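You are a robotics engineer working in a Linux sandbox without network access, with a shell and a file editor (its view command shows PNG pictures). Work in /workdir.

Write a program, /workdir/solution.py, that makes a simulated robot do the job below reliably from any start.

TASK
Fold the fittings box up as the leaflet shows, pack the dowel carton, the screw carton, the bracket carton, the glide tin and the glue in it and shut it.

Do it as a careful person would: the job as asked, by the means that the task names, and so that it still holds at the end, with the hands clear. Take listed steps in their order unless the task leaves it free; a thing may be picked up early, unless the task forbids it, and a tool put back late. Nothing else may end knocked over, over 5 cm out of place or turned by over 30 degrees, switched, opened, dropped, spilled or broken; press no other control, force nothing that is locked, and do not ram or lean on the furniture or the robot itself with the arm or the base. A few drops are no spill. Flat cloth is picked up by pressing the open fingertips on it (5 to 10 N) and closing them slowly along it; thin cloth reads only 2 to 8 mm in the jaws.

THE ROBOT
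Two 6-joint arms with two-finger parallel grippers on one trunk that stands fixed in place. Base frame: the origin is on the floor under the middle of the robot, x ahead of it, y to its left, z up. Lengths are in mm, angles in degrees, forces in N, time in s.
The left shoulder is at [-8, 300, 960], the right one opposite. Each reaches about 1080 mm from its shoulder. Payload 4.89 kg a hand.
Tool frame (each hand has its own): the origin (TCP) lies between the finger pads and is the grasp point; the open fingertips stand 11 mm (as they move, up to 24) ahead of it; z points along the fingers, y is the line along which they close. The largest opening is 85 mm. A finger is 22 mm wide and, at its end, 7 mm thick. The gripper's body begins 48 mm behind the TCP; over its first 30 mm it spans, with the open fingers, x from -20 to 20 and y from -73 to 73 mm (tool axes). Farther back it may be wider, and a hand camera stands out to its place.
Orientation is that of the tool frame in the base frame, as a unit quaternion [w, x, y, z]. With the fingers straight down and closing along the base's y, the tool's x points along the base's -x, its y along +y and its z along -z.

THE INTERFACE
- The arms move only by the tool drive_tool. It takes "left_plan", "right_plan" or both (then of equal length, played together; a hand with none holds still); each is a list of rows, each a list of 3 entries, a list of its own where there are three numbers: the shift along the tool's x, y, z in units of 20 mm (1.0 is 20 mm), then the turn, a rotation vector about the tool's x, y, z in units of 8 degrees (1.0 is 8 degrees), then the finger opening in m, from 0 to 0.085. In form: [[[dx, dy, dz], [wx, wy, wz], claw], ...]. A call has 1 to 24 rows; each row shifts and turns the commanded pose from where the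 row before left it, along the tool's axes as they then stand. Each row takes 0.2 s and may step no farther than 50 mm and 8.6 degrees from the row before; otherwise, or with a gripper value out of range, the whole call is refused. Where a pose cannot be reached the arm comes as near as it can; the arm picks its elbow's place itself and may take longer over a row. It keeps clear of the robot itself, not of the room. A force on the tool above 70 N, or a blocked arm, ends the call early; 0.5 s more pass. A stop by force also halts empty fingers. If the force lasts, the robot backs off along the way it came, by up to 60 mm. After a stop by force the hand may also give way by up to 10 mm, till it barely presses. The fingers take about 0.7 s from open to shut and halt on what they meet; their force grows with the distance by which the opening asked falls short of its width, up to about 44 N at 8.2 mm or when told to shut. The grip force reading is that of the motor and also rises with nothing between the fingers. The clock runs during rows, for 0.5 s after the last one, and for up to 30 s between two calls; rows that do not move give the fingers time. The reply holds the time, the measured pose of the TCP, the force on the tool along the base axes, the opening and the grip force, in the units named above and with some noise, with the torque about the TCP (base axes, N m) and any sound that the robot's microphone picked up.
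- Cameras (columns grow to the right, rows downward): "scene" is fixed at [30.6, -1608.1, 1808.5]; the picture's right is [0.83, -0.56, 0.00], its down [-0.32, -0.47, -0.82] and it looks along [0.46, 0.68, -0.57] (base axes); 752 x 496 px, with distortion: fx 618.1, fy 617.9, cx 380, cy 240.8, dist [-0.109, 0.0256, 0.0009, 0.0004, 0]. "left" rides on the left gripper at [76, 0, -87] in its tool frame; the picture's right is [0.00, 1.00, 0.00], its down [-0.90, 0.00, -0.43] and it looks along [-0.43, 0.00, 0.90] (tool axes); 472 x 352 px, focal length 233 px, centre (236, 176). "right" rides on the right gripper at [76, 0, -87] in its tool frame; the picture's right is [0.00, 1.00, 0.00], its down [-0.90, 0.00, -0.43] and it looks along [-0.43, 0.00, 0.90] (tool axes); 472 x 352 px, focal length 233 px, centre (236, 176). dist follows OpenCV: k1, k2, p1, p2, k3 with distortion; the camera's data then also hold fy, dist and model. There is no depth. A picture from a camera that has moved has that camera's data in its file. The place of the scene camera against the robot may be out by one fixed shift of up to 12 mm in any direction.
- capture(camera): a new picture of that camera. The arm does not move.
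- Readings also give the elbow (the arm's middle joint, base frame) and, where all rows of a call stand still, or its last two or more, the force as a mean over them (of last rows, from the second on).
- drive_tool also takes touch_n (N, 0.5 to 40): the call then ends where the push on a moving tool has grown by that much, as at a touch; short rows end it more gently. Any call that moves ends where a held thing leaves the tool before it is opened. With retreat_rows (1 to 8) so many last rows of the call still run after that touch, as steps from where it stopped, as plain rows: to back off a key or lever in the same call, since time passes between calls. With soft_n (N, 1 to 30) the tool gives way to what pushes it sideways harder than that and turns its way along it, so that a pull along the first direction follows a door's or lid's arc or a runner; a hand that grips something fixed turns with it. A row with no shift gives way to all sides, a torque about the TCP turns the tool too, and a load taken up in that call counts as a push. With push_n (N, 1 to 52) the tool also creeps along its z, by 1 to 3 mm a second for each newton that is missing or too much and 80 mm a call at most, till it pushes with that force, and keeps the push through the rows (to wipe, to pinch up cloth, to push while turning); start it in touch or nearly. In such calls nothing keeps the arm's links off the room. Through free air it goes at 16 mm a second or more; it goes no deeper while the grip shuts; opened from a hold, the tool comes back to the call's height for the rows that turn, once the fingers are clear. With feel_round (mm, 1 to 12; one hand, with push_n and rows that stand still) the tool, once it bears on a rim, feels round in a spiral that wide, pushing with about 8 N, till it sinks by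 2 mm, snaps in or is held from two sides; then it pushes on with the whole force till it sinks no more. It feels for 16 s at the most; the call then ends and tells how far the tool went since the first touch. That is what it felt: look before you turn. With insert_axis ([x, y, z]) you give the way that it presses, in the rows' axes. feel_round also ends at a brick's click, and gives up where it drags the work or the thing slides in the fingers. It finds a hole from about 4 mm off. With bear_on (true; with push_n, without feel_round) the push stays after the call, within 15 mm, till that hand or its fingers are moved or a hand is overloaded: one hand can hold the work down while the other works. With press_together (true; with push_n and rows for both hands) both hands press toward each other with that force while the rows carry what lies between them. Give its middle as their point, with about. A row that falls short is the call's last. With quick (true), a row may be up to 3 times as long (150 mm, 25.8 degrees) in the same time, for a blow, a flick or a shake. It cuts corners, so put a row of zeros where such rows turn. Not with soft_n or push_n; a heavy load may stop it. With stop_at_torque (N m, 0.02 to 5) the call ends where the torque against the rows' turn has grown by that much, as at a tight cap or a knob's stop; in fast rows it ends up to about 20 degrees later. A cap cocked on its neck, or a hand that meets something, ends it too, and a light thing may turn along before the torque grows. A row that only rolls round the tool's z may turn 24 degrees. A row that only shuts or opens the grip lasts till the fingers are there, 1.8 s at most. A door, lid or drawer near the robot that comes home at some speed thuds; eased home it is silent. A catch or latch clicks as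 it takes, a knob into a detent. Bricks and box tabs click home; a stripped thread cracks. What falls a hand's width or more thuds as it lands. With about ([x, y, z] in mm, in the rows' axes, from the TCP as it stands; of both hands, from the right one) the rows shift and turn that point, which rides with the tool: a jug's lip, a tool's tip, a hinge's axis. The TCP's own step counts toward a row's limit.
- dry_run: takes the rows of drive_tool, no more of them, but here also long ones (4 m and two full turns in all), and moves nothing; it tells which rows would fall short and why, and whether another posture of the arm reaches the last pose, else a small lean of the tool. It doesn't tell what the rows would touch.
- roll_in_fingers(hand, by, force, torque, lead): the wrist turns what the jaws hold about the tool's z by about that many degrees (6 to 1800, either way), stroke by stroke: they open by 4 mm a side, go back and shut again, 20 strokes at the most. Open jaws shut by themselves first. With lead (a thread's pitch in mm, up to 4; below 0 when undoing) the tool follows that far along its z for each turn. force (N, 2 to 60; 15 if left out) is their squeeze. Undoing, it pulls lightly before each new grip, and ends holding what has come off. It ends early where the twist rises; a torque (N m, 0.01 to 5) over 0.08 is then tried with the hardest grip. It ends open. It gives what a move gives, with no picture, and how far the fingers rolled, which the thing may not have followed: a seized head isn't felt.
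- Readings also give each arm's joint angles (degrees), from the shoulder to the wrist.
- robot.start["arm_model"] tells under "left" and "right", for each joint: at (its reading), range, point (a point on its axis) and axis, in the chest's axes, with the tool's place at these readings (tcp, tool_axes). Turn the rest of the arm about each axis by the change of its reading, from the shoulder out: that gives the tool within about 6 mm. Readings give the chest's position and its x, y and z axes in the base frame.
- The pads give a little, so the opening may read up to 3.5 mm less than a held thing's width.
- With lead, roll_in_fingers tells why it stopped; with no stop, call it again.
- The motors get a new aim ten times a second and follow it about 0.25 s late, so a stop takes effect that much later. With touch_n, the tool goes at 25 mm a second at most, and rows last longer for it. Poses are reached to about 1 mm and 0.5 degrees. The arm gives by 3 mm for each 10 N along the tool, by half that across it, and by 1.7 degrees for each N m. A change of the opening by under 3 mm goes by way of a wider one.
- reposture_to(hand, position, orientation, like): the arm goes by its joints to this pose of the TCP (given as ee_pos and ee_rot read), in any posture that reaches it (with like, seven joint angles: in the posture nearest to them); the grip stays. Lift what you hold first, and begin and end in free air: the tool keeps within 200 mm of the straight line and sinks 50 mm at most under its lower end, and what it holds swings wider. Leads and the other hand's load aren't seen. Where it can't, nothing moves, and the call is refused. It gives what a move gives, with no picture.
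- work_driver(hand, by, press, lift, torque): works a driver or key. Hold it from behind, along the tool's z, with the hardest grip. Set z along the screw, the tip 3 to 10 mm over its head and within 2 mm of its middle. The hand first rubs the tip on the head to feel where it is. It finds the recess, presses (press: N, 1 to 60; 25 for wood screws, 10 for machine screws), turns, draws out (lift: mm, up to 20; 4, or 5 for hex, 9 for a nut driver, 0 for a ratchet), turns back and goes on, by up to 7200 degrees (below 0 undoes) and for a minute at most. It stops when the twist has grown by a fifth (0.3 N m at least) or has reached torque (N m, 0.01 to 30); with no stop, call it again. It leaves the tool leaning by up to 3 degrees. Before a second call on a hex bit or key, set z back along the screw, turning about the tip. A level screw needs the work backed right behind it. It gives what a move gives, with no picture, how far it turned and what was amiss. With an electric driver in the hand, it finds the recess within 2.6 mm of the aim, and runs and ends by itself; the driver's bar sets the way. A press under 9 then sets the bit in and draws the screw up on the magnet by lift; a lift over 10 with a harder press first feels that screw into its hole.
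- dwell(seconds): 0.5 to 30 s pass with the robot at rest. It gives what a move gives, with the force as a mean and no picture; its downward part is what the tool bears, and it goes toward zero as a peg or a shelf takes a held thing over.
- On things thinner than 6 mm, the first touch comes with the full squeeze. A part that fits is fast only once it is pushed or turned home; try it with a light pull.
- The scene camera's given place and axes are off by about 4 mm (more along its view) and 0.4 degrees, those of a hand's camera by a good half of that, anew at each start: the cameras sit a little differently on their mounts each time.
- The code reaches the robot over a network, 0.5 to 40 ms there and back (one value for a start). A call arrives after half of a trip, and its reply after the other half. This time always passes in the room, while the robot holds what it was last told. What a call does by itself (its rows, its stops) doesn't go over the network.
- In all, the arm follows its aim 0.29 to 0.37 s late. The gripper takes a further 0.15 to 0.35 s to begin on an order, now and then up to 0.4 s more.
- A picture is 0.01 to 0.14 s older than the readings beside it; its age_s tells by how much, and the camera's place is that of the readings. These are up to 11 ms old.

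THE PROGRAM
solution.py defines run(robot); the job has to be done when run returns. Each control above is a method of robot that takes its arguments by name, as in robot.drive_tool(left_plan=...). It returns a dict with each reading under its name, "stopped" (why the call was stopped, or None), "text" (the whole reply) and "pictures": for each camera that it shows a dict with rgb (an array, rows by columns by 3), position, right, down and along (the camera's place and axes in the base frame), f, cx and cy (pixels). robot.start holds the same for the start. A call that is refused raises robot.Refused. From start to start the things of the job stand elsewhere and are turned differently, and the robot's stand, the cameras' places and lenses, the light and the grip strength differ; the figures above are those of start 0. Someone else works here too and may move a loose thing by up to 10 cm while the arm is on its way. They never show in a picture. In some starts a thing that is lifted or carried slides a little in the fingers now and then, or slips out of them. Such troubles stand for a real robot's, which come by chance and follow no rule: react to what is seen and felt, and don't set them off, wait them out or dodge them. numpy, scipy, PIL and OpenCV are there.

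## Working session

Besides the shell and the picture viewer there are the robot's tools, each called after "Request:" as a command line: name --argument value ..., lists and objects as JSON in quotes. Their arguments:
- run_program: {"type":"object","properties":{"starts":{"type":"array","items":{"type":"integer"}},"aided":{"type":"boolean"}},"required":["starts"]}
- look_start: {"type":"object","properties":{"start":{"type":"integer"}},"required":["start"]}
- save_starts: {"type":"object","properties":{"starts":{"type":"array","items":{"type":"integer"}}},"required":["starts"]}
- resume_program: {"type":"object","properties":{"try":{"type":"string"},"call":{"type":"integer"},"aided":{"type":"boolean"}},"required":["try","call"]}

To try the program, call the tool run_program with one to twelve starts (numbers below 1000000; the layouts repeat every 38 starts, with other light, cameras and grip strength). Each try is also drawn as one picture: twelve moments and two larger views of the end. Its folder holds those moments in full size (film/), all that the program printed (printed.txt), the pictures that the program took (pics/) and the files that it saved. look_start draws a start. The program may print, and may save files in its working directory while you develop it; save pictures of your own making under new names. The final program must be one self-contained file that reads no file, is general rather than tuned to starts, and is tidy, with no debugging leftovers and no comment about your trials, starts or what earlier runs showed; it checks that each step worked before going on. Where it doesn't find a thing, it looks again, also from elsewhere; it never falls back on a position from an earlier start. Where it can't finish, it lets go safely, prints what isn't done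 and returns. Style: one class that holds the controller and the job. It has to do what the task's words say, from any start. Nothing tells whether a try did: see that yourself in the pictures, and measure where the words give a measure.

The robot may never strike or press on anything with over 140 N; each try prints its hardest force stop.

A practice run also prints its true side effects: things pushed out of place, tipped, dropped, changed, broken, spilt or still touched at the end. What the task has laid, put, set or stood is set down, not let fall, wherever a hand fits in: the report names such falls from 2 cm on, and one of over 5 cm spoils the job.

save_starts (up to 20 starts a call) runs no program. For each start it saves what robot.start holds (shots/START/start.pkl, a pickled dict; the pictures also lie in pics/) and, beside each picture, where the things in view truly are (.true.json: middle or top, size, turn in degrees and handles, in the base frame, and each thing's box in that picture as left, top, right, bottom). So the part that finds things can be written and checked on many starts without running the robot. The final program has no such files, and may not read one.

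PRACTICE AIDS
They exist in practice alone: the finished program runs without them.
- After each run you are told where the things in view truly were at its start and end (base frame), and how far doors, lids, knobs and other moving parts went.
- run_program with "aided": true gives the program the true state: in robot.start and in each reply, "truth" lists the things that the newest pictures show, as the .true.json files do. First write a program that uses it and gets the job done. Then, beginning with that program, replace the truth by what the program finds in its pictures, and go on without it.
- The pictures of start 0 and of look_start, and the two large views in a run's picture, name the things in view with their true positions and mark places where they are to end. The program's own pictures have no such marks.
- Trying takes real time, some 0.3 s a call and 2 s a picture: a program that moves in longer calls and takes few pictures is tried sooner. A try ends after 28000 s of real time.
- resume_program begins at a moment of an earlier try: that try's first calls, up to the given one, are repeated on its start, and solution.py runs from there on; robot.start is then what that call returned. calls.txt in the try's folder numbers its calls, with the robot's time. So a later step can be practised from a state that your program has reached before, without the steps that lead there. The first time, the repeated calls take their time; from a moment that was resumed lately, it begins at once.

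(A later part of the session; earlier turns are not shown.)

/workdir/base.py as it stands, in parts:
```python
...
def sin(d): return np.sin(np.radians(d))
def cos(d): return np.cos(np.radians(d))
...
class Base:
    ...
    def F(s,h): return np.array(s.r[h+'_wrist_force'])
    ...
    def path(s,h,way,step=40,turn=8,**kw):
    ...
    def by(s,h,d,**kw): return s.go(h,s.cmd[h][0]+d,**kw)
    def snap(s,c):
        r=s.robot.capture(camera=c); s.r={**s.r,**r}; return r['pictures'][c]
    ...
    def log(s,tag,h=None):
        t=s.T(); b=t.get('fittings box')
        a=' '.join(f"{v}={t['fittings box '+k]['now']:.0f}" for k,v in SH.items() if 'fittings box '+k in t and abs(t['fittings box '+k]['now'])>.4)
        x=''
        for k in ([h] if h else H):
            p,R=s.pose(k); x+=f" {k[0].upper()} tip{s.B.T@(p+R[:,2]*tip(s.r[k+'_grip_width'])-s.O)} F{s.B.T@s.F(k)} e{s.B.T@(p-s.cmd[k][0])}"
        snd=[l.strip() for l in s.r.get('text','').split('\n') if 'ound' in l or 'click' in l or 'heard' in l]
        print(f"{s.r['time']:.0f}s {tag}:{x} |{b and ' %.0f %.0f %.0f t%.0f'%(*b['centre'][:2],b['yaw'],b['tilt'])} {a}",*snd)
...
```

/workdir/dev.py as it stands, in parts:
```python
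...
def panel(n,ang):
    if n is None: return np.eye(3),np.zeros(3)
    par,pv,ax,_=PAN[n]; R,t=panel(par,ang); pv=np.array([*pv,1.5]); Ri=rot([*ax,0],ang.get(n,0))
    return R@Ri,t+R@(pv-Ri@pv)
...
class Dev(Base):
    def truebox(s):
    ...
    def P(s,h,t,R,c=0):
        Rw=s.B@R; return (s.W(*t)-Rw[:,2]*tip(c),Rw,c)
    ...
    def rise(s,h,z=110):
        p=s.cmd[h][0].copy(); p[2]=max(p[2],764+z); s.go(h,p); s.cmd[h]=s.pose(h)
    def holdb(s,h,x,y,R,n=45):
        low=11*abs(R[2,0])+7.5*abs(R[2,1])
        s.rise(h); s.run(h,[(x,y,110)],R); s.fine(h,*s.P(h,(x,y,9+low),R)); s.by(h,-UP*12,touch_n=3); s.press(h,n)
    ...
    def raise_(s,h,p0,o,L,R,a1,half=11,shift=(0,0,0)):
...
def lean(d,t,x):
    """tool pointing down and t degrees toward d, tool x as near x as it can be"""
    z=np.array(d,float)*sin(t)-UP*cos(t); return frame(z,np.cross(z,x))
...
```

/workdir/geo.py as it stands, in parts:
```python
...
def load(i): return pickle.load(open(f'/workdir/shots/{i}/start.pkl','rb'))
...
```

```bash
cd /workdir; cat runs/023_start10/solution.py; echo -----; cat runs/024_start10/solution.py; echo -----; cat runs/025_start10/solution.py; tail -5 runs/025_start10/calls.txt; cat geo.py; cat kin.py
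```

```text
import sys,os
sys.path.insert(0,'/workdir')
from dev import *
def run(robot):
    b=Dev(robot); b.flat=True; W=b.W; D=b.D
    h='right'; b.claw[h]=0; b.claw['left']=0; b.snap(h); b.snap('scene'); b.truebox(); b.flat=False
    V=lean([0,1,0],0,[1,0,0])
    b.run(h,[(-170,60,130)],V)
    b.holdb('left',0,-55,lean([0,1,0],12,[0,-1,0]),45); b.log('hold')
    for sx in (-1,1):
        b.run(h,[(sx*170,60,100),(sx*170,-20,40)],V); b.snap(h); b.snap('left'); b.truebox()
        pts=b.raise_(h,(101.5*sx,-20,0),(sx,0,0),50,V,142,shift=np.array([0,45,0]))
        b.r=robot.dwell(seconds=8); b.log('dwelt',h)
        b.run(h,pts[::-1][2:12:2]+[(sx*150,60,100)],V,step=15); b.log('off',h); b.snap(h)
    b.truebox()
    for sx in (1,-1):
        b.ear(h,sx,1,V,side=84,a1=145); b.snap(h)
    b.run(h,[(-100,200,150)],V)
    h='left'; b.rise(h,130)
    V=lean([-.8,.6,0],14,[1,0,0])
    b.run(h,[(-60,-200,130)],V)
    b.holdb('right',0,35,lean([0,-1,0],22,[0,1,0]),25); b.snap('right'); b.snap('left'); b.truebox(); b.log('hold')
    b.ear(h,-1,-1,V,side=80,a1=145); b.snap(h)
    V=lean([-.8,.6,0],0,[1,0,0])
    b.ear(h,1,-1,V,side=80,a1=145); b.snap(h)
    def G(l): return lean([0,1,0],l,[1,0,0])
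    def U(y,z,l,w): return b.P(h,(0,y+w/2*cos(l),z+w/2*sin(l)),G(l),w)
    b.path(h,[U(-203,75,7,60)]); b.snap(h); b.press('right',45); b.truebox()
    b.fine(h,*U(-203,5,7,60)); b.by(h,-UP*9,touch_n=2); b.by(h,UP*.2); b.log('table',h)
    b.by(h,D(0,12,0),touch_n=5); t=b.tipb(h)-[0,30*cos(7),30*sin(7)]; b.log(f'edge {t}',h)
    b.by(h,D(0,4,0)); b.log('pressed',h); L=-145-t[1]-4
    b.path(h,[U(-145-L*cos(a),t[2]+L*sin(a),7,60) for a in range(0,57,4)],step=5); b.log('lifted',h)
    b.path(h,[U(-203,28,7,60),U(-203,3,7,60)],step=10); b.log('down',h)
    b.path(h,[U(-145-51*cos(a)-1.5*sin(a),max(3,51*sin(a)-14),7,60) for a in range(16,66,6)],step=6); b.log('swept',h)
    def Q(a,w=0):
        f=65+a*.36; return b.P(h,(0,-91.5-50*cos(a)-38*cos(f),1.5+47.5*sin(a)+38*sin(f)),G(90-f),w)
    b.path(h,[U(-163,35,15,40),U(-162,35,25,20)]+[Q(0)]*4); b.log('grip',h); print(b.r['left_grip_width'])
    b.path(h,[Q(a) for a in range(0,92,7)]); b.log('up',h)
    b.path(h,[Q(91,30)]*3+[b.P(h,(0,-125,90),G(0),30),b.P(h,(0,-125,115),G(0),30)]); b.snap(h); b.log('off',h)
    for sx in (-1,1):
        V=lean([-.8,.6,0],14*(sx<0),[1,0,0])
        b.run(h,[(sx*130,-70,110),(sx*130,-70,32),(sx*114,-70,32)]+[(sx*114,-70,32)]*8+[(sx*130,-70,32),(sx*130,-70,110)],V); b.snap(h); b.log('side',h)
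    b.path(h,[U(-195,100,30,42),U(-195,36,40,42)]); b.snap(h)
    for w in [[(-140,36,40,42)],[(-120,36,40,42)],[(-105,36,40,42)],[(-94,36,40,42)],[(-94,36,30,42)],[(-94,36,20,42)],[(-94,36,10,42)],[(-94,34,0,40)],[(-94,24,0,36)],[(-94,18,0,28)],[(-94,18,0,20)],[(-94,18,0,14)],[(-92,18,0,6)]]:
        b.path(h,[U(*q) for q in w]+[U(*w[-1])]*2,step=8); b.log(str(w[-1])+str(b.r['left_grip_width']),h)
        if b.F(h)[2]>40: break
    b.snap(h)
    b.path(h,[U(-102,w[-1][1],0,44)]*3+[U(-102,100,0,44)]); b.snap(h); b.log('off',h)
-----
import sys,os
sys.path.insert(0,'/workdir')
from dev import *
def run(robot):
    b=Dev(robot); W=b.W; D=b.D; b.claw={'left':0,'right':0}
    b.snap('right'); b.snap('left'); b.snap('scene'); b.truebox(); h='left'
    def G(l): return lean([0,1,0],l,[1,0,0])
    def U(y,z,l,w): return b.P(h,(0,y+w/2*cos(l),z+w/2*sin(l)),G(l),w)
    b.path(h,[U(-195,100,30,0),U(-195,62,30,0)]); b.snap(h)
    for w in [[(-140,64,30,0)],[(-100,66,20,0)],[(-80,70,10,0)],[(-58,72,0,0)],[(-58,59,0,0)],[(-68,59,0,10),(-78,59,0,20),(-88,59,0,30),(-100,59,0,42)],[(-98,48,0,42)],[(-94,40,0,40)],[(-94,30,0,38)],[(-94,22,0,34)],[(-94,18,0,28)],[(-94,18,0,20)],[(-94,18,0,14)],[(-92,18,0,6)]]:
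        b.path(h,[U(*q) for q in w]+[U(*w[-1])]*2,step=8); b.log(str(w[-1])+str(b.r['left_grip_width']),h)
        if b.F(h)[2]>55: break
    b.snap(h)
    b.path(h,[U(-102,w[-1][1],0,44)]*3+[U(-102,100,0,44)]); b.snap(h); b.log('off',h)
-----
import sys,os
sys.path.insert(0,'/workdir')
from dev import *
def run(robot):
    b=Dev(robot); W=b.W; D=b.D; b.claw={'left':20,'right':0}
    b.snap('right'); b.snap('left'); b.snap('scene'); b.truebox(); h='left'
    def G(l): return lean([0,1,0],l,[1,0,0])
    def U(y,z,l,w): return b.P(h,(0,y+w/2*cos(l),z+w/2*sin(l)),G(l),w)
    for w in [[(-94,8,0,24)],[(-93,6,0,16)],[(-92,6,0,10)],[(-90,6,0,5)],[(-88,6,0,0)],[(-92,6,0,0)],[(-88,6,0,0)]]:
        b.path(h,[U(*q) for q in w]+[U(*w[-1])]*3,step=8); b.log(str(w[-1])+str(b.r['left_grip_width'])+' g%.0f'%b.r['left_grasp_force'],h)
        if b.F(h)[2]>55: break
    print(b.r['text']); print(b.r.keys())
    b.snap(h)
    b.path(h,[U(-102,8,0,30)]*3+[U(-102,100,0,30)]); b.snap(h); b.log('off',h)
207 347.8 s drive_tool
208 349.2 s drive_tool
209 349.2 s capture
210 351.2 s drive_tool
211 351.2 s capture
import numpy as np, cv2, pickle, json
from scipy.spatial.transform import Rotation as Rot
def load(i): return pickle.load(open(f'/workdir/shots/{i}/start.pkl','rb'))
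def truth(i):
    al={}
    for c in ['scene','left','right']:
        for x in json.load(open(f'/workdir/shots/{i}/pics/000_{c}.true.json'))['things']: al[x['name']]=x
    return al
def cam(path):
    d=json.load(open(path+'.json')); d={k:(np.array(v) if isinstance(v,list) else v) for k,v in d.items()}
    d['rgb']=cv2.imread(path+'.png')[:,:,::-1].copy(); return d
def project(p,P):
    P=np.asarray(P,float); d=P-p['position']
    z=d@p['along']; x=d@p['right']/z; y=d@p['down']/z
    if 'dist' in p:
        k1,k2,p1,p2,k3=p['dist']; r=x*x+y*y; g=1+k1*r+k2*r*r+k3*r**3
        x,y=x*g+2*p1*x*y+p2*(r+2*x*x), y*g+p1*(r+2*y*y)+2*p2*x*y
    return np.stack([p['cx']+p['f']*x,p['cy']+p.get('fy',p['f'])*y],-1)
def ray(p,uv):
    uv=np.asarray(uv,float).reshape(-1,1,2)
    K=np.array([[p['f'],0,p['cx']],[0,p.get('fy',p['f']),p['cy']],[0,0,1]])
    n=cv2.undistortPoints(uv,K,np.array(p.get('dist',np.zeros(5)),float)).reshape(-1,2)
    return n[:,:1]*p['right']+n[:,1:]*p['down']+p['along']
def onz(p,uv,z):
    r=ray(p,uv); return p['position']+r*((z-p['position'][2])/r[:,2:])
def warp(p,o,ex,ey,w,h):
    u,v=np.meshgrid(np.arange(w),np.arange(h))
    P=np.asarray(o)+u[...,None]*np.asarray(ex)+v[...,None]*np.asarray(ey)
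    m=project(p,P).astype(np.float32)
    return cv2.remap(p['rgb'],m[...,0],m[...,1],cv2.INTER_CUBIC)
import numpy as np
from scipy.spatial.transform import Rotation as Rot
from base import frame,rot,unit
from geo import load
M=load(0)['arm_model']
IDX=[0,1,3,4,5,6]
def rod(a,t):
    K=np.array([[0,-a[2],a[1]],[a[2],0,-a[0]],[-a[1],a[0],0]]); return np.eye(3)+np.sin(t)*K+(1-np.cos(t))*K@K
def fk(h,q):
    m=M[h]; R=np.eye(3); t=np.array([0,0,960.]); pts=[];ax=[]
    for j,i in enumerate(IDX):
        p=np.array(m['point'][i]); a=np.array(m['axis'][i]); a=a/np.linalg.norm(a)
        pts.append(R@p+t); ax.append(R@a)
        Ri=rod(a,np.radians(q[j]-m['at'][i])); t=t+R@(p-Ri@p); R=R@Ri
    return R@np.array(m['tcp'])+t,R@np.array(m['tool_axes']).T,np.array(pts),np.array(ax)
def ik(h,p,R,q=None):
    m=M[h]; lim=np.array(m['range'])[IDX]
    q=np.array(m['at'])[IDX] if q is None else np.array(q,float)
    for it in range(100):
        p0,R0,pts,ax=fk(h,q)
        e=np.r_[p-p0,200*Rot.from_matrix(R@R0.T).as_rotvec()]
        if np.linalg.norm(e)<.05: break
        J=np.vstack([np.cross(ax,p0-pts).T,200*ax.T])
        d=np.degrees(J.T@np.linalg.solve(J@J.T+25*np.eye(6),e)); d*=min(1,15/np.abs(d).max())
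        q=np.clip(q+d,lim[:,0],lim[:,1])
    return q,np.linalg.norm(e)
if __name__=='__main__':
    for h,b in (('left',(60,420)),('right',(60,-420))):
        print(h,np.round(fk(h,[0,90,2,90,90,0])[2]).tolist())
        for tilt in (0,10,20,30,40,50):
            for r in range(850,1100,5):
                a=np.radians(-40 if h=='left' else 20); u=np.array([np.cos(a),np.sin(a),0]); v=np.array([-u[1],u[0],0])
                q,e=ik(h,np.r_[b,765]+r*u,frame(u*np.sin(np.radians(tilt))-[0,0,np.cos(np.radians(tilt))],v))
                if e>.5 or q[2]<15: break
            print(tilt,r,q.round())
```

```bash
cd /workdir; ls runs/025_start10 runs/025_start10/film runs/025_start10/pics | head -80; cat runs/025_start10/printed.txt | tail -40
```

```text
runs/025_start10:
calls.txt
film
film.png
pics
printed.txt
solution.py

runs/025_start10/film:
00_311s.png
01_311s.png
02_327s.png
03_327s.png
04_327s.png
05_327s.png
06_336s.png
07_336s.png
08_336s.png
09_336s.png
10_351s.png
11_351s.png

runs/025_start10/pics:
239_right.json
239_right.png
240_left.json
240_left.png
241_scene.json
241_scene.png
250_left.json
250_left.png
252_left.json
252_left.png
box [ 762.3 -155.4  740. ] 181.46 10
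338s (-94, 8, 0, 24)24.8 g2: L tip[ -0.1 -81.5   9.6] F[1.  3.4 4.9] e[-0.1  0.5  1.5] | 762 -155 -178 t0 Rs=90 Ls=90 Rbe=73 Lbe=73 fw=89 wt=96 iw=63
340s (-93, 6, 0, 16)19.3 g16: L tip[  0.1 -83.9  10. ] F[0.  1.9 8.4] e[0.  0.9 3.9] | 762 -155 -178 t0 Rs=89 Ls=89 Rbe=73 Lbe=73 fw=89 wt=81 iw=86
STOP stopped in row 4 (left hand): the held thing left the tool; the commanded p
343s (-92, 6, 0, 10)10.5 g1: L tip[  0.1 -87.9   5.1] F[-0.6 -1.7 -1. ] e[ 0.1 -0.8 -0.9] | 762 -155 -178 t0 Rs=89 Ls=89 Rbe=73 Lbe=73 fw=90 wt=80 iw=99
345s (-90, 6, 0, 5)8.9 g19: L tip[ -0.  -88.3   5.6] F[-0.7 -3.   0.2] e[-0.  -0.8 -0.3] | 762 -155 -178 t0 Rs=89 Ls=89 Rbe=73 Lbe=73 fw=90 wt=81 iw=100 heard: click, click
346s (-88, 6, 0, 0)8.9 g36: L tip[ -0.1 -88.3   5.6] F[-1.2 -2.3  0.4] e[-0.  -0.3 -0.1] | 762 -155 -178 t0 Rs=89 Ls=89 Rbe=73 Lbe=73 fw=90 wt=81 iw=100
348s (-92, 6, 0, 0)8.9 g36: L tip[  0.  -88.4   5.6] F[-5.   8.4 -0.1] e[ 0.2  3.5 -0.1] | 762 -155 -178 t0 Rs=89 Ls=89 Rbe=73 Lbe=73 fw=90 wt=81 iw=100
349s (-88, 6, 0, 0)8.9 g36: L tip[  0.1 -88.5   5.6] F[-4.3  1.5 -0.4] e[ 0.3 -0.5 -0.1] | 762 -155 -178 t0 Rs=89 Ls=89 Rbe=73 Lbe=73 fw=90 wt=81 iw=100
time: 349.2
left_ee_pos: [759.8, -67.0, 770.1]
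left_ee_rot: [0.003, -0.014, 1.0, 0.0]
left_wrist_force: [4.3, -1.4, -0.4]
left_mean force: [2.49, -0.38, 0.13]
left_torque: [-0.09, 0.1, 0.0]
left_grip_width: 8.9
left_grasp_force: 35.5
left_joint angles: [25.8, 62.6, 0.0, 49.0, 111.8, 90.1, 27.4]
left_elbow: [397.8, 250.6, 1158.5]
right_ee_pos: [763.2, -200.8, 768.3]
right_ee_rot: [-0.144, 0.706, -0.68, -0.134]
right_wrist_force: [1.3, 1.6, 45.9]
right_mean force: [0.09, 1.3, 46.11]
right_still pressing with: 45
right_torque: [-0.01, 0.0, -0.01]
right_grip_width: 0.0
right_grasp_force: 25.5
right_joint angles: [-0.7, 46.6, 0.0, 85.1, 131.8, 67.3, -92.8]
right_elbow: [369.8, -416.9, 1251.4]
left joints allow a turn about the tool's z of: [200.0, -140.0]
chest position: [-0.9, 0.4, 959.9]
chest axes: [[1.0, 0.0, 0.0011], [0.0, 1.0, -0.0003], [-0.0011, 0.0003, 1.0]]
dict_keys(['stopped', 'text', 'time', 'left_ee_pos', 'left_ee_rot', 'left_wrist_force', 'left_mean force', 'left_torque', 'left_grip_width', 'left_grasp_force', 'left_joint angles', 'left_elbow', 'right_ee_pos', 'right_ee_rot', 'right_wrist_force', 'right_mean force', 'right_still pressing with', 'right_torque', 'right_grip_width', 'right_grasp_force', 'right_joint angles', 'right_elbow', "left joints allow a turn about the tool's z of", 'chest position', 'chest axes', 'truth', 'pictures'])
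351s off: L tip[  1.3 -87.7  99.2] F[0.2 0.1 0.5] e[ 1.2 -0.6 -0.8] | 762 -155 -178 t0 Rs=89 Ls=89 Rbe=73 Lbe=73 fw=90 wt=81 iw=98
```

View /workdir/start0/pics/000_scene.png

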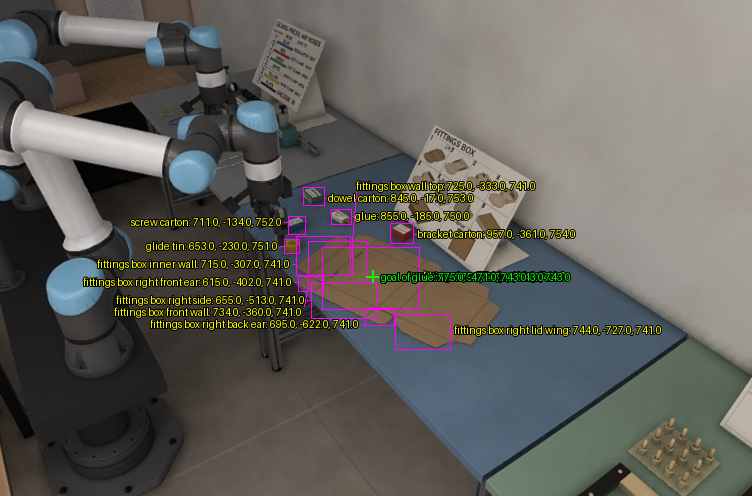

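View /workdir/runs/025_start10/film.png

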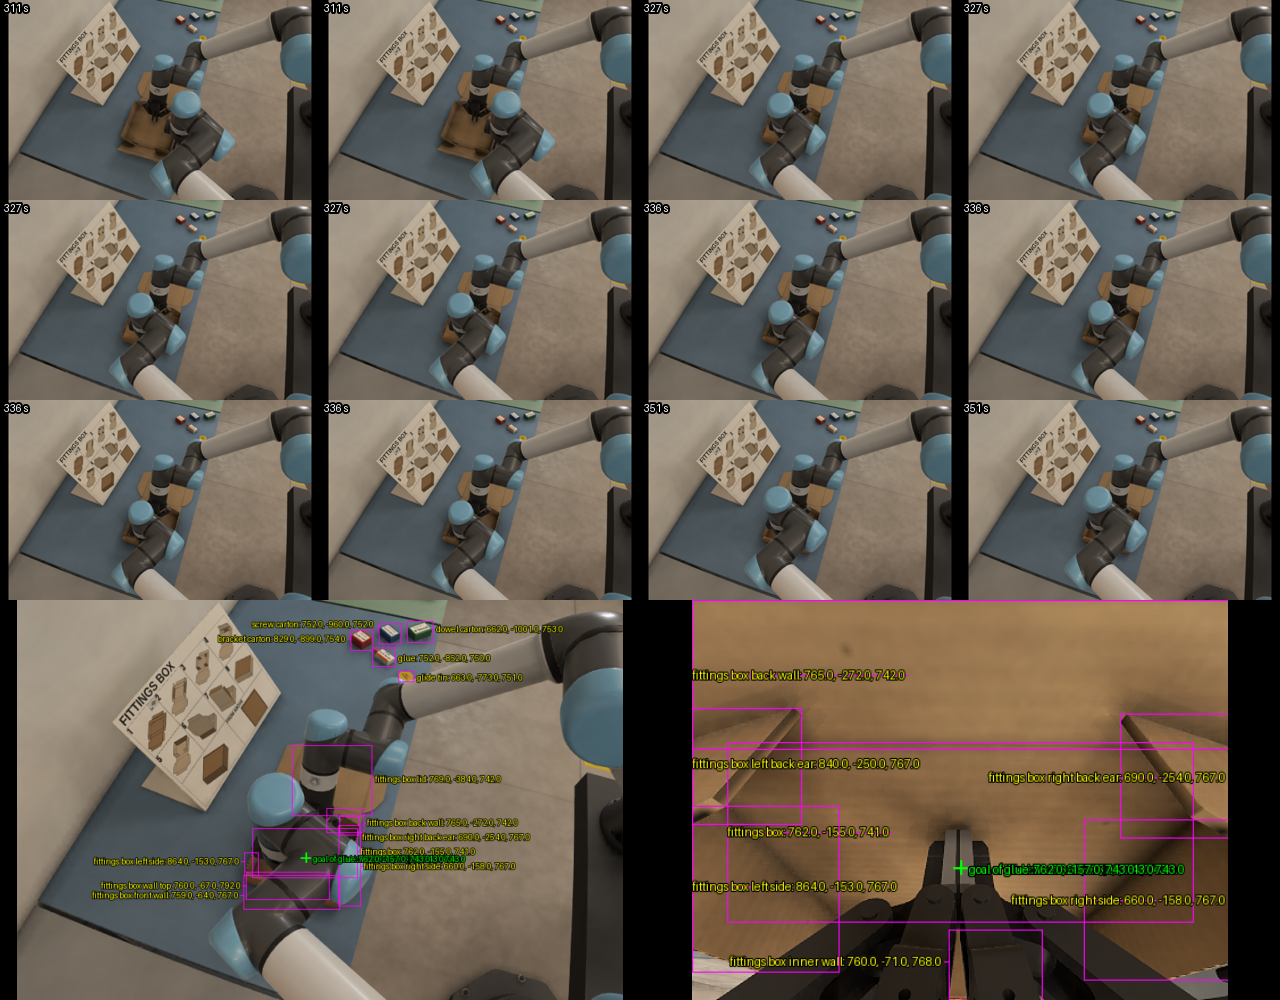

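```bash
cd /workdir; ls v pics | head -60; python3 -c "
import json
d=json.load(open('shots/0/pics/000_scene.true.json'))
for t in d['things']: print(t)
print([k for k in d if k!='things'])
" | cut -c1-420
```

```text
pics:

v:
a.png
b.png
sc0.png
sc12.png
sc18.png
sc24.png
sc30.png
sc6.png
top.png
{'name': 'fittings box', 'centre': [774.0, -469.0, 741.0], 'size': [203.0, 183.0, 3.0], 'yaw': -160.0, 'tilt': 0, 'foot_top_z': [740.0, 743.0], 'box': [322, 247, 419, 309]}
{'name': 'dowel carton', 'centre': [845.0, -17.0, 753.0], 'size': [66.0, 44.0, 26.0], 'yaw': -91.0, 'tilt': 0, 'foot_top_z': [740.0, 766.0], 'box': [303, 187, 324, 205]}
{'name': 'fittings box inside', 'top': [775.0, -471.0, 743.0], 'size': [176.0, 146.0], 'yaw': -160.0}
{'name': 'screw carton', 'centre': [711.0, -134.0, 752.0], 'size': [58.0, 40.0, 24.0], 'yaw': -179.0, 'tilt': 0, 'foot_top_z': [740.0, 764.0], 'box': [288, 216, 305, 234]}
{'name': 'bracket carton', 'centre': [957.0, -361.0, 754.0], 'size': [50.0, 44.0, 28.0], 'yaw': 101.0, 'tilt': 0, 'foot_top_z': [740.0, 768.0], 'box': [390, 223, 413, 243]}
{'name': 'glide tin', 'centre': [653.0, -230.0, 751.0], 'size': [43.0, 43.0, 22.0], 'yaw': -30.0, 'tilt': 0, 'foot_top_z': [740.0, 762.0], 'box': [284, 239, 299, 253]}
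{'name': 'glue', 'centre': [855.0, -185.0, 750.0], 'size': [80.0, 34.0, 20.0], 'yaw': -80.0, 'tilt': 0, 'foot_top_z': [740.0, 760.0], 'box': [331, 209, 351, 224]}
{'name': 'fittings box right side', 'centre': [655.0, -513.0, 741.0], 'moves': 'turns', 'axis': [-0.34, 0.94, 0.0], 'pivot': [679.0, -504.0, 741.0], 'now': 0.0, 'shut_open': [90.0, 0.0], 'box': [311, 283, 376, 318]}
{'name': 'fittings box right front ear', 'centre': [615.0, -402.0, 741.0], 'handles': [[611.0, -379.0, 741.0]], 'moves': 'turns', 'axis': [0.94, 0.34, 0.0], 'pivot': [624.0, -430.0, 741.0], 'now': -0.0, 'shut_open': [90.0, 0.0], 'box': [298, 276, 323, 291]}
{'name': 'fittings box right back ear', 'centre': [695.0, -622.0, 741.0], 'handles': [[707.0, -641.0, 741.0]], 'moves': 'turns', 'axis': [-0.94, -0.34, 0.0], 'pivot': [685.0, -596.0, 741.0], 'now': 0.0, 'shut_open': [90.0, 0.0], 'box': [365, 308, 394, 325]}
{'name': 'fittings box front wall', 'centre': [734.0, -360.0, 741.0], 'moves': 'turns', 'axis': [0.94, 0.34, 0.0], 'pivot': [743.0, -383.0, 741.0], 'now': -0.0, 'shut_open': [90.0, 0.0], 'box': [308, 241, 366, 283]}
{'name': 'fittings box wall top', 'centre': [725.0, -333.0, 741.0], 'moves': 'turns', 'axis': [0.94, 0.34, 0.0], 'pivot': [726.0, -336.0, 741.0], 'now': -0.0, 'shut_open': [90.0, 0.0], 'box': [308, 241, 352, 275]}
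{'name': 'fittings box inner wall', 'centre': [715.0, -307.0, 741.0], 'handles': [[709.0, -291.0, 741.0]], 'moves': 'turns', 'axis': [0.94, 0.34, 0.0], 'pivot': [723.0, -330.0, 741.0], 'now': -0.0, 'shut_open': [90.0, 0.0], 'box': [296, 236, 350, 275]}
{'name': 'fittings box right lid wing', 'centre': [744.0, -727.0, 741.0], 'handles': [[734.0, -743.0, 741.0]], 'moves': 'turns', 'axis': [-0.34, 0.94, 0.0], 'pivot': [761.0, -717.0, 741.0], 'now': 0.0, 'shut_open': [90.0, 0.0], 'box': [395, 315, 450, 349]}
['time_s']
```

```bash
cd /workdir; cat > solution.py <<'EOF'
import sys,os
sys.path.insert(0,'/workdir')
from dev import *
def run(robot):
    b=Dev(robot); W=b.W; D=b.D; b.claw={'left':30,'right':0}
    b.snap('right'); b.snap('left'); b.snap('scene'); b.truebox(); h='left'
    def G(l): return lean([0,1,0],l,[1,0,0])
    def U(y,z,l,w): return b.P(h,(0,y+w/2*cos(l),z+w/2*sin(l)),G(l),w)
    b.path(h,[U(-103,15,0,30)]+[b.P(h,(0,-88,15),G(0),0)]*4)
    V=lean([0,1,0],0,[0,1,0])
    b.rise('right',110); b.run('right',[(0,250,130)],V)
    b.by(h,[0,90,0],step=12); b.path(h,[(b.cmd[h][0],None,30)]*3); b.rise(h,100)
    b.snap('right'); b.snap('left'); b.snap('scene'); b.truebox(); b.log('dragged')
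    b.run('right',[(0,380,130)],V)
    b.holdb('left',0,200,lean([0,1,0],22,[0,-1,0]),45); b.log('hold')
    h='right'
    b.run(h,[(0,380,40)],V); b.snap(h); b.snap('left'); b.truebox()
    pts=b.raise_(h,(-20,314.5,0),(0,1,0),42,V,160,shift=np.array([40,0,0]))
    b.r=robot.dwell(seconds=8); b.log('dwelt',h)
    b.run(h,pts[::-1][2:12:2]+[(20,340,100)],V,step=15); b.snap(h); b.log('off',h)
    V=lean([0,-1,0],10,[1,0,0])
    for sx in (-1,1):
        b.run(h,[(sx*160,265,100),(sx*160,265,40)],V); b.snap(h); b.snap('left'); b.truebox()
        pts=b.raise_(h,(97.2*sx,240,0),(sx,0,0),42,V,155,shift=np.array([0,30,0]))
        b.r=robot.dwell(seconds=8); b.log('dwelt',h)
        b.run(h,pts[::-1][2:12:2]+[(sx*130,270,100)],V,step=15); b.snap(h); b.log('off',h)
    b.snap('scene')
EOF
```

```text
(no output)
```

Request:
resume_program --try "025_start10" --call 211 --aided true

```text
start 10: the program ran to its end; ended at 472 s after 80 calls; force stops 0; side effects: kit box lid is still touched; picture: runs/026_start10/film.png
truly, at the start (base frame, mm): fittings box middle [769.0, -367.0, 741.0], turned 175.0 degrees; dowel carton middle [642.0, -113.0, 753.0], turned 96.0 degrees; fittings box inside top [769.0, -368.0, 743.0], turned 175.0 degrees; screw carton middle [662.0, -17.0, 752.0], turned 71.0 degrees; bracket carton middle [939.0, -176.0, 754.0], turned 30.0 degrees; glide tin middle [781.0, -107.0, 751.0], turned 172.0 degrees; glue middle [837.0, -16.0, 750.0], turned -42.0 degrees; fittings box right side middle [642.0, -356.0, 741.0], turned to 0.0 degrees (shut 90.0, open 0.0); fittings box right back ear middle [632.0, -471.0, 741.0], turned to 0.0 degrees (shut 90.0, open 0.0); fittings box right front ear middle [653.0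, -238.0, 741.0], turned to -0.0 degrees (shut 90.0, open 0.0); fittings box right lid wing middle [632.0, -587.0, 741.0], turned to 0.0 degrees (shut 90.0, open 0.0); fittings box back wall middle [758.0, -483.0, 741.0], turned to -0.0 degrees (shut 90.0, open 0.0); fittings box front wall middle [779.0, -250.0, 741.0], turned to -0.0 degrees (shut 90.0, open 0.0); fittings box wall top middle [781.0, -222.0, 741.0], turned to -0.0 degrees (shut 90.0, open 0.0); fittings box inner wall middle [784.0, -194.0, 741.0], turned to -0.0 degrees (shut 90.0, open 0.0); fittings box lid middle [749.0, -594.0, 741.0], turned to 0.0 degrees (shut 90.0, open 0.0)
truly, at the end (base frame, mm): fittings box middle [764.0, -66.0, 742.0], turned -179.0 degrees; dowel carton middle [662.0, -1001.0, 753.0], turned 46.0 degrees; fittings box inside top [764.0, -68.0, 743.0], turned -179.0 degrees; screw carton middle [752.0, -960.0, 752.0], turned -38.0 degrees; bracket carton middle [829.0, -899.0, 754.0], turned -32.0 degrees; glue middle [752.0, -852.0, 750.0], turned -32.0 degrees; fittings box lid middle [770.0, -295.0, 741.0], turned to 0.2 degrees (shut 90.0, open 0.0); fittings box back wall middle [767.0, -183.0, 741.0], turned to -0.2 degrees (shut 90.0, open 0.0); fittings box right lid wing middle [673.0, -300.0, 761.0], turned to 89.5 degrees (shut 90.0, open 0.0); fittings box left lid wing middle [868.0, -295.0, 761.0], turned to 87.9 degrees (shut 90.0, open 0.0); fittings box right back ear middle [692.0, -165.0, 767.0], turned to 73.3 degrees (shut 90.0, open 0.0); fittings box left back ear middle [842.0, -161.0, 767.0], turned to 73.0 degrees (shut 90.0, open 0.0); fittings box lid flap middle [772.0, -379.0, 762.0], turned to 94.5 degrees (shut 90.0, open 0.0);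 fittings box right side middle [662.0, -69.0, 767.0], turned to 88.8 degrees (shut 90.0, open 0.0); fittings box left side middle [866.0, -64.0, 767.0], turned to 88.8 degrees (shut 90.0, open 0.0); fittings box inner wall middle [762.0, 18.0, 768.0], turned to 97.8 degrees (shut 90.0, open 0.0)
truly, parts that move: fittings box right side turns from 90 (shut) to 0 (open) degrees: 0 at the start, 0 to 90 on the way, 88.8 at the end; fittings box right back ear turns from 90 (shut) to 0 (open) degrees: 0 at the start, 0 to 73.4 on the way, 73.3 at the end; fittings box right front ear turns from 90 (shut) to 0 (open) degrees: -0 at the start, -0 to -0 on the way, -0 at the end; fittings box right lid wing turns from 90 (shut) to 0 (open) degrees: 0 at the start, 0 to 150.8 on the way, 89.5 at the end; fittings box back wall turns from 90 (shut) to 0 (open) degrees: -0 at the start, -0.2 to 0.4 on the way, -0.2 at the end; fittings box front wall turns from 90 (shut) to 0 (open) degrees: -0 at the start, -0 to 89.8 on the way, 89.5 at the end; fittings box wall top turns from 90 (shut) to 0 (open) degrees: -0 at the start, -0 to 96.3 on the way, 81.3 at the end; fittings box inner wall turns from 90 (shut) to 0 (open) degrees: -0 at the start, -0 to 100.2 on the way, 97.8 at the end
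89 Ls=89 Rbe=73 Lbe=73 fw=90 wt=81 flap=29
391s pressed 2.3: R tip[ 20.  366.9   2.9] F[1.4 6.6 0.8] e[0.1 2.  0.1] | 764 -66 -179 t0 Rs=89 Ls=89 Rbe=73 Lbe=73 fw=90 wt=81 flap=9
396s swept 160 [ 20.  314.4   0. ]: R tip[ 19.8 293.9  15.2] F[0.5 0.9 2. ] e[-0.1 -0.9  0.5] | 764 -66 -179 t0 Rs=89 Ls=89 Rbe=73 Lbe=73 fw=90 wt=81 flap=158
404s dwelt: R tip[ 19.8 293.7  14.7] F[-0.8  0.7  2.3] e[-0.1 -1.1  0. ] | 764 -66 -179 t0 Rs=89 Ls=89 Rbe=73 Lbe=73 fw=90 wt=81 flap=159
407s off: R tip[ 20.5 339.8  98.5] F[0.  0.5 0.6] e[ 0.6 -0.1 -1.5] | 764 -66 -179 t0 Rs=89 Ls=89 Rbe=73 Lbe=73 fw=90 wt=81 flap=95
box [764.1 -66.4 740. ] 181.44 12
418s pressed 3.5: R tip[-149.8  239.8    1.8] F[-12.6  -1.7  -0.8] e[-3.1 -0.2  1. ] | 764 -66 -179 t0 Rs=89 Ls=89 Rbe=73 Lbe=73 fw=90 wt=81 flap=95 Lw=3
420s lifted: R tip[-143.7  239.9   22.4] F[-12.5  -1.3   1. ] e[-2.7 -0.1  1.3] | 764 -66 -179 t0 Rs=89 Ls=89 Rbe=73 Lbe=73 fw=90 wt=81 flap=95 Lw=32
424s pressed 3.5: R tip[-148.6  269.8    3.4] F[-8.3 -1.5  0.6] e[-2.6  0.1  1.5] | 764 -66 -179 t0 Rs=89 Ls=89 Rbe=73 Lbe=73 fw=90 wt=81 flap=95 Lw=14
429s swept 155 [-96.6 270.    0. ]: R tip[-78.9 269.9  21.3] F[-1.  -0.5  2.9] e[-0.4 -0.1  3.7] | 764 -66 -179 t0 Rs=89 Ls=89 Rbe=73 Lbe=73 fw=90 wt=81 flap=95 Lw=147
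437s dwelt: R tip[-78.7 269.9  20.9] F[-0.2  1.2  3.3] e[-0.3 -0.2  3.3] | 764 -66 -179 t0 Rs=89 Ls=89 Rbe=73 Lbe=73 fw=90 wt=81 flap=95 Lw=148
440s off: R tip[-129.2  270.2   99.8] F[0.  0.3 0. ] e[ 0.8  0.1 -0.1] | 764 -66 -179 t0 Rs=89 Ls=89 Rbe=73 Lbe=73 fw=90 wt=81 flap=95 Lw=88
box [764.2 -66.4 740. ] 181.42 12
451s pressed 4.2: R tip[149.7 239.8   0.4] F[12.5 -1.2  3.2] e[3.9 0.  0. ] | 764 -66 -179 t0 Rs=89 Ls=89 Rbe=73 Lbe=73 fw=90 wt=81 flap=95 Lw=88
453s lifted: R tip[144.8 239.9  19.9] F[13.  -0.7 -0.1] e[ 4.6 -0.2 -0.4] | 764 -66 -179 t0 Rs=89 Ls=89 Rbe=73 Lbe=73 fw=90 wt=81 flap=95 Rw=28 Lw=88
456s pressed 2.5: R tip[149.4 270.1   2.8] F[6.8 0.5 1.1] e[ 2.1  0.2 -0.1] | 764 -66 -179 t0 Rs=89 Ls=89 Rbe=73 Lbe=73 fw=90 wt=81 flap=94 Rw=8 Lw=88
461s swept 155 [ 96.9 270.    0. ]: R tip[ 79.1 270.1  19.1] F[ 2.1 -1.8  3.5] e[0.5 0.2 1.8] | 764 -66 -179 t0 Rs=89 Ls=89 Rbe=73 Lbe=73 fw=90 wt=81 flap=94 Rw=150 Lw=88
470s dwelt: R tip[ 79.  270.4  18.9] F[ 1.  -0.9  3.2] e[0.4 0.4 1.6] | 764 -66 -179 t0 Rs=89 Ls=89 Rbe=73 Lbe=73 fw=90 wt=81 flap=94 Rw=151 Lw=88
472s off: R tip[130.8 270.3 100.2] F[-0.9 -0.6 -0.2] e[0.8 0.3 0.2] | 764 -66 -179 t0 Rs=89 Ls=89 Rbe=73 Lbe=73 fw=90 wt=81 iw=98 flap=94 Rw=90 Lw=88
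```

```bash
cd /workdir; tail -1 runs/026_start10/calls.txt; cat > solution.py <<'EOF'
import sys,os
sys.path.insert(0,'/workdir')
from dev import *
def pt(n,p,**a):
    R,t=panel(n,a); return R@np.array(p,float)+t
def run(robot):
    b=Dev(robot); W=b.W; D=b.D; b.claw={'left':0,'right':0}
    b.snap('right'); b.snap('left'); b.snap('scene'); b.truebox(); h='left'
    def G(l): return lean([0,1,0],l,[1,0,0])
    b.rise(h,110); b.path(h,[b.P(h,(0,-88,110),G(20),30),b.P(h,(0,-88,70),G(0),30),b.P(h,(0,-88,25),G(0),30)]+[b.P(h,(0,-88,25),G(0),0)]*4); b.log('hem',h)
    h='right'
    def Q(a,w=0): return b.P(h,pt('flap',(0,314.5+17,1.5),bw=a,flap=95),G(5+a),w)
    b.path(h,[b.P(h,(0,313,100),G(5),30),Q(0,30)]+[Q(0)]*4); b.log('grip',h)
    b.path(h,[Q(a) for a in range(0,33,4)]); b.snap('scene'); b.log('up',h)
    b.path(h,[Q(a) for a in (24,20,16)]+[Q(16,40)]*3); b.by(h,-b.cmd[h][1][:,2]*70); b.snap(h); b.snap('scene'); b.log('off')
    R=lean([0,-1,0],55,[0,0,1])
    b.path(h,[b.P(h,(0,380,140),G(0),0),b.P(h,(0,380,100),R,0),b.P(h,(0,345,22),R,0),b.P(h,(0,290,22),R,0)]); b.snap(h); b.log('under',h)
    for a in (30,45,60,75,90):
        b.run(h,[pt('lid',(0,298,-14),bw=k) for k in (a-8,a)],R); b.log(f'bw {a}',h)
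    b.snap('scene'); b.snap(h)
    for a in (15,30,45,60,70,75,80,85,90):
        b.run(h,[pt('lid',(0,285,-10),bw=90,lid=k) for k in (a-4,a,a)],lean([0,-1,0],55,[0,0,1])); b.snap('scene'); b.log(f'lid {a}',h)
        if np.linalg.norm(b.F(h))>20: break
    b.r=robot.dwell(seconds=3); b.snap('left'); b.log('dwelt')
EOF
```

```text
291 472.4 s capture
```

Request:
resume_program --try "026_start10" --call 291 --aided true

```text
start 10: the program ran to its end; ended at 509 s after 33 calls; force stops 0; side effects: kit box front is still touched; kit box inner is still touched; picture: runs/027_start10/film.png
truly, at the start (base frame, mm): fittings box middle [769.0, -367.0, 741.0], turned 175.0 degrees; dowel carton middle [642.0, -113.0, 753.0], turned 96.0 degrees; fittings box inside top [769.0, -368.0, 743.0], turned 175.0 degrees; screw carton middle [662.0, -17.0, 752.0], turned 71.0 degrees; bracket carton middle [939.0, -176.0, 754.0], turned 30.0 degrees; glide tin middle [781.0, -107.0, 751.0], turned 172.0 degrees; glue middle [837.0, -16.0, 750.0], turned -42.0 degrees; fittings box right side middle [642.0, -356.0, 741.0], turned to 0.0 degrees (shut 90.0, open 0.0); fittings box right back ear middle [632.0, -471.0, 741.0], turned to 0.0 degrees (shut 90.0, open 0.0); fittings box right front ear middle [653.0, -238.0, 741.0], turned to -0.0 degrees (shut 90.0, open 0.0); fittings box right lid wing middle [632.0, -587.0, 741.0], turned to 0.0 degrees (shut 90.0, open 0.0); fittings box back wall middle [758.0, -483.0, 741.0], turned to -0.0 degrees (shut 90.0, open 0.0); fittings box front wall middle [779.0, -250.0, 741.0], turned to -0.0 degrees (shut 90.0, open 0.0); fittings box wall top middle [781.0, -222.0, 741.0], turned to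 -0.0 degrees (shut 90.0, open 0.0); fittings box inner wall middle [784.0, -194.0, 741.0], turned to -0.0 degrees (shut 90.0, open 0.0); fittings box lid middle [749.0, -594.0, 741.0], turned to 0.0 degrees (shut 90.0, open 0.0)
truly, at the end (base frame, mm): fittings box middle [764.0, -63.0, 742.0], turned -178.0 degrees; dowel carton middle [662.0, -1001.0, 753.0], turned 46.0 degrees; fittings box inside top [764.0, -64.0, 743.0], turned -178.0 degrees; screw carton middle [752.0, -960.0, 752.0], turned -38.0 degrees; bracket carton middle [829.0, -899.0, 754.0], turned -32.0 degrees; glide tin middle [663.0, -773.0, 751.0], turned 136.0 degrees; glue middle [752.0, -852.0, 750.0], turned -32.0 degrees; fittings box wall top middle [762.0, 25.0, 792.0], turned to 82.0 degrees (shut 90.0, open 0.0); fittings box inner wall middle [762.0, 22.0, 768.0], turned to 98.5 degrees (shut 90.0, open 0.0); fittings box front wall middle [762.0, 29.0, 767.0], turned to 90.0 degrees (shut 90.0, open 0.0); fittings box left side middle [866.0, -60.0, 767.0], turned to 88.9 degrees (shut 90.0, open 0.0); fittings box right side middle [662.0, -65.0, 767.0], turned to 88.9 degrees (shut 90.0, open 0.0); fittings box left back ear middle [842.0, -157.0, 768.0], turned to 72.9 degrees (shut 90.0, open 0.0); fittings box right back ear middle [692.0, -161.0, 768.0], turned to 73.2 degrees (shut 90.0, open 0.0); fittings box back wall middle [768.0, -179.0, 742.0], turned to -1.0 degrees (shut 90.0, open 0.0); fittings box lid middle [771.0, -291.0, 746.0], turned to 3.8 degrees (shut 90.0, open 0.0)
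truly, parts that move: fittings box right side turns from 90 (shut) to 0 (open) degrees: 0 at the start, 0 to 88.9 on the way, 88.9 at the end; fittings box right back ear turns from 90 (shut) to 0 (open) degrees: 0 at the start, 0 to 73.4 on the way, 73.2 at the end; fittings box right front ear turns from 90 (shut) to 0 (open) degrees: -0 at the start, -0 to -0 on the way, -0 at the end; fittings box right lid wing turns from 90 (shut) to 0 (open) degrees: 0 at the start, 0 to 150.8 on the way, 89.5 at the end; fittings box back wall turns from 90 (shut) to 0 (open) degrees: -0 at the start, -1.4 to 12.1 on the way, -1 at the end; fittings box front wall turns from 90 (shut) to 0 (open) degrees: -0 at the start, -0 to 90.5 on the way, 90 at the end; fittings box wall top turns from 90 (shut) to 0 (open) degrees: -0 at the start, -0 to 82 on the way, 82 at the end; fittings box inner wall turns from 90 (shut) to 0 (open) degrees: -0 at the start, -0 to 99.4 on the way, 98.5 at the end
=89 Ls=89 Rbe=73 Lbe=73 fw=90 wt=82 iw=99 flap=94 Rw=90
484s grip: R tip[  0.8 311.8  18.6] F[ 0.5  1.8 -0.3] e[ 0.7 -1.3  0.2] | 763 -65 -179 t0 Rs=89 Ls=89 fw=90 wt=82 iw=99 flap=95 Rw=90 Lw=88
487s up: R tip[ -0.8 270.4 132.1] F[-0.4  1.1 -0.6] e[-1.  0. -1.] | 764 -65 -179 t2 Rs=89 Ls=89 fw=90 wt=82 iw=99 bw=12 lid=22 flap=91 Rw=90 Lw=88
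490s off: L tip[  0.4 -89.5  25.1] F[-0.5  0.1 -0.1] e[ 0.3 -1.6  0.4] R tip[ -1.3 274.4 143.7] F[-0.3  0.3  0.1] e[-1.3 -0.3 -0.5] | 764 -66 -179 t0 Rs=89 Ls=89 Rbe=73 Lbe=73 fw=90 wt=82 bw=-1 lid=3 flap=93 Rw=90 Lw=88
494s under: R tip[  0.5 290.2  22.4] F[-0.   3.4  1.4] e[0.4 0.2 0.4] | 764 -64 -179 t0 Rs=89 Ls=89 Rbe=73 Lbe=73 fw=90 wt=82 bw=-1 lid=1 flap=146 Rw=90 Lw=88
496s bw 30: R tip[ -1.1 277.4  91.4] F[ 0.5  0.7 -0.6] e[-1.1 -0.7 -0. ] | 764 -66 -179 t0 Rs=89 Ls=89 Rbe=73 Lbe=73 fw=90 wt=82 bw=-1 lid=4 flap=95 Rw=90 Lw=88
497s bw 45: R tip[ -1.2 246.7 136.6] F[ 0.1 -0.   0.1] e[-1.2 -1.7 -0. ] | 764 -66 -179 t0 Rs=89 Ls=89 Rbe=73 Lbe=73 fw=90 wt=82 bw=-1 lid=4 flap=95 Rw=90 Lw=88
498s bw 60: R tip[ -1.3 205.8 172.7] F[ 0.3 -0.3  0.3] e[-1.3 -2.4  0. ] | 764 -65 -179 t0 Rs=89 Ls=89 Rbe=73 Lbe=73 fw=90 wt=82 bw=-1 lid=4 flap=95 Rw=90 Lw=88
499s bw 75: R tip[ -1.4 160.  196.6] F[-0.6 -0.6  0.6] e[-1.5  0.1 -0.4] | 764 -66 -179 t0 Rs=89 Ls=89 Rbe=73 Lbe=73 fw=90 wt=82 bw=-1 lid=4 flap=95 Rw=90 Lw=88
500s bw 90: R tip[ -1.8 106.5 207.7] F[-0.1  0.3  0.1] e[-1.9 -0.5 -0.4] | 764 -66 -179 t0 Rs=89 Ls=89 Rbe=73 Lbe=73 fw=90 wt=82 bw=-1 lid=4 flap=95 Rw=90 Lw=88
501s lid 15: R tip[ -1.7  64.6 192.3] F[-0.4  0.3  0.4] e[-1.7 -0.8 -0.9] | 764 -65 -179 t0 Rs=89 Ls=89 Rbe=73 Lbe=73 fw=90 wt=82 iw=99 bw=-1 lid=4 Rw=90 Lw=88
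502s lid 30: R tip[ -0.9  29.8 180.9] F[-0.4  0.4 -0.3] e[-1.   0.1 -0.6] | 764 -66 -179 t0 Rs=89 Ls=89 Rbe=73 Lbe=73 fw=90 wt=82 iw=99 bw=-1 lid=4 Lw=88
504s lid 45: R tip[ -0.9  -2.2 161. ] F[-0.6  0.1  0.9] e[-1.  -0.3 -0.2] | 764 -65 -179 t0 Rs=89 Ls=89 Rbe=73 Lbe=73 fw=90 wt=82 iw=99 bw=-1 lid=4 Lw=88
505s lid 60: R tip[  0.2 -28.3 132.7] F[ 0.1 -0.2  0.6] e[ 0.1 -1.3 -0.5] | 764 -66 -179 t0 Rs=89 Ls=89 Rbe=73 Lbe=73 fw=90 wt=82 iw=99 bw=-1 lid=4
506s lid 70: R tip[ -0.7 -33.5 123.3] F[ 2.7 14.  24.9] e[-0.6  6.  11.7] | 764 -64 -178 t0 Rs=89 Ls=89 Rbe=73 Lbe=73 fw=90 wt=82 iw=98 bw=-1 lid=4
510s dwelt: L tip[ -0.2 -92.1  24.8] F[-1.1 -7.1  0.1] e[-0.3 -4.   0.1] R tip[ -0.8 -34.1 122.5] F[ 0.  13.  23.5] e[-0.8  5.4 10.9] | 764 -63 -178 t0 Rs=89 Ls=89 Rbe=73 Lbe=73 fw=90 wt=82 iw=98 bw=-1 lid=4
```

```bash
cd /workdir; cat >> dev.py <<'EOF'
def pt(n,p,**a):
    R,t=panel(n,a); return R@np.array(p,float)+t
EOF
cat > solution.py <<'EOF'
import sys,os
sys.path.insert(0,'/workdir')
from dev import *
def run(robot):
    b=Dev(robot); W=b.W; D=b.D; b.claw={'left':0,'right':0}
    b.snap('right'); b.snap('left'); b.snap('scene'); b.truebox(); h='left'
    def G(l): return lean([0,1,0],l,[1,0,0])
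    b.holdb(h,0,-20,lean([0,1,0],22,[0,-1,0]),30); b.log('hold',h)
    h='right'
    def Q(a,w=0,pull=0): return b.P(h,pt('flap',(0,314.5+17,1.5-pull),bw=a,flap=95),G(5+a),w)
    b.path(h,[b.P(h,(0,313,100),G(5),30),Q(0,30)]+[Q(0)]*4); b.log('grip',h)
    for A in (0,10,20,30,42):
        b.path(h,[Q(a,0,3.5) for a in (max(0,A-5),A)]); b.snap('scene'); b.log('up',h)
    b.path(h,[Q(a) for a in (35,28,22)]+[Q(22,40)]*3); b.by(h,-b.cmd[h][1][:,2]*70); b.snap(h); b.snap('scene'); b.log('off')
    R=lean([0,-1,0],55,[0,0,1])
    b.path(h,[b.P(h,(0,380,180),G(0),0),b.P(h,(0,380,100),R,0),b.P(h,(0,345,22),R,0),b.P(h,(0,285,22),R,0)]); b.snap(h); b.log('under',h)
    for a in (30,45,60,75,90):
        b.run(h,[pt('lid',(0,298-max(0,k-45)*2.5,-14),bw=k) for k in (a-8,a)],R); b.log(f'bw {a}',h)
    b.snap('scene'); b.snap(h)
EOF
```

```text
(no output)
```

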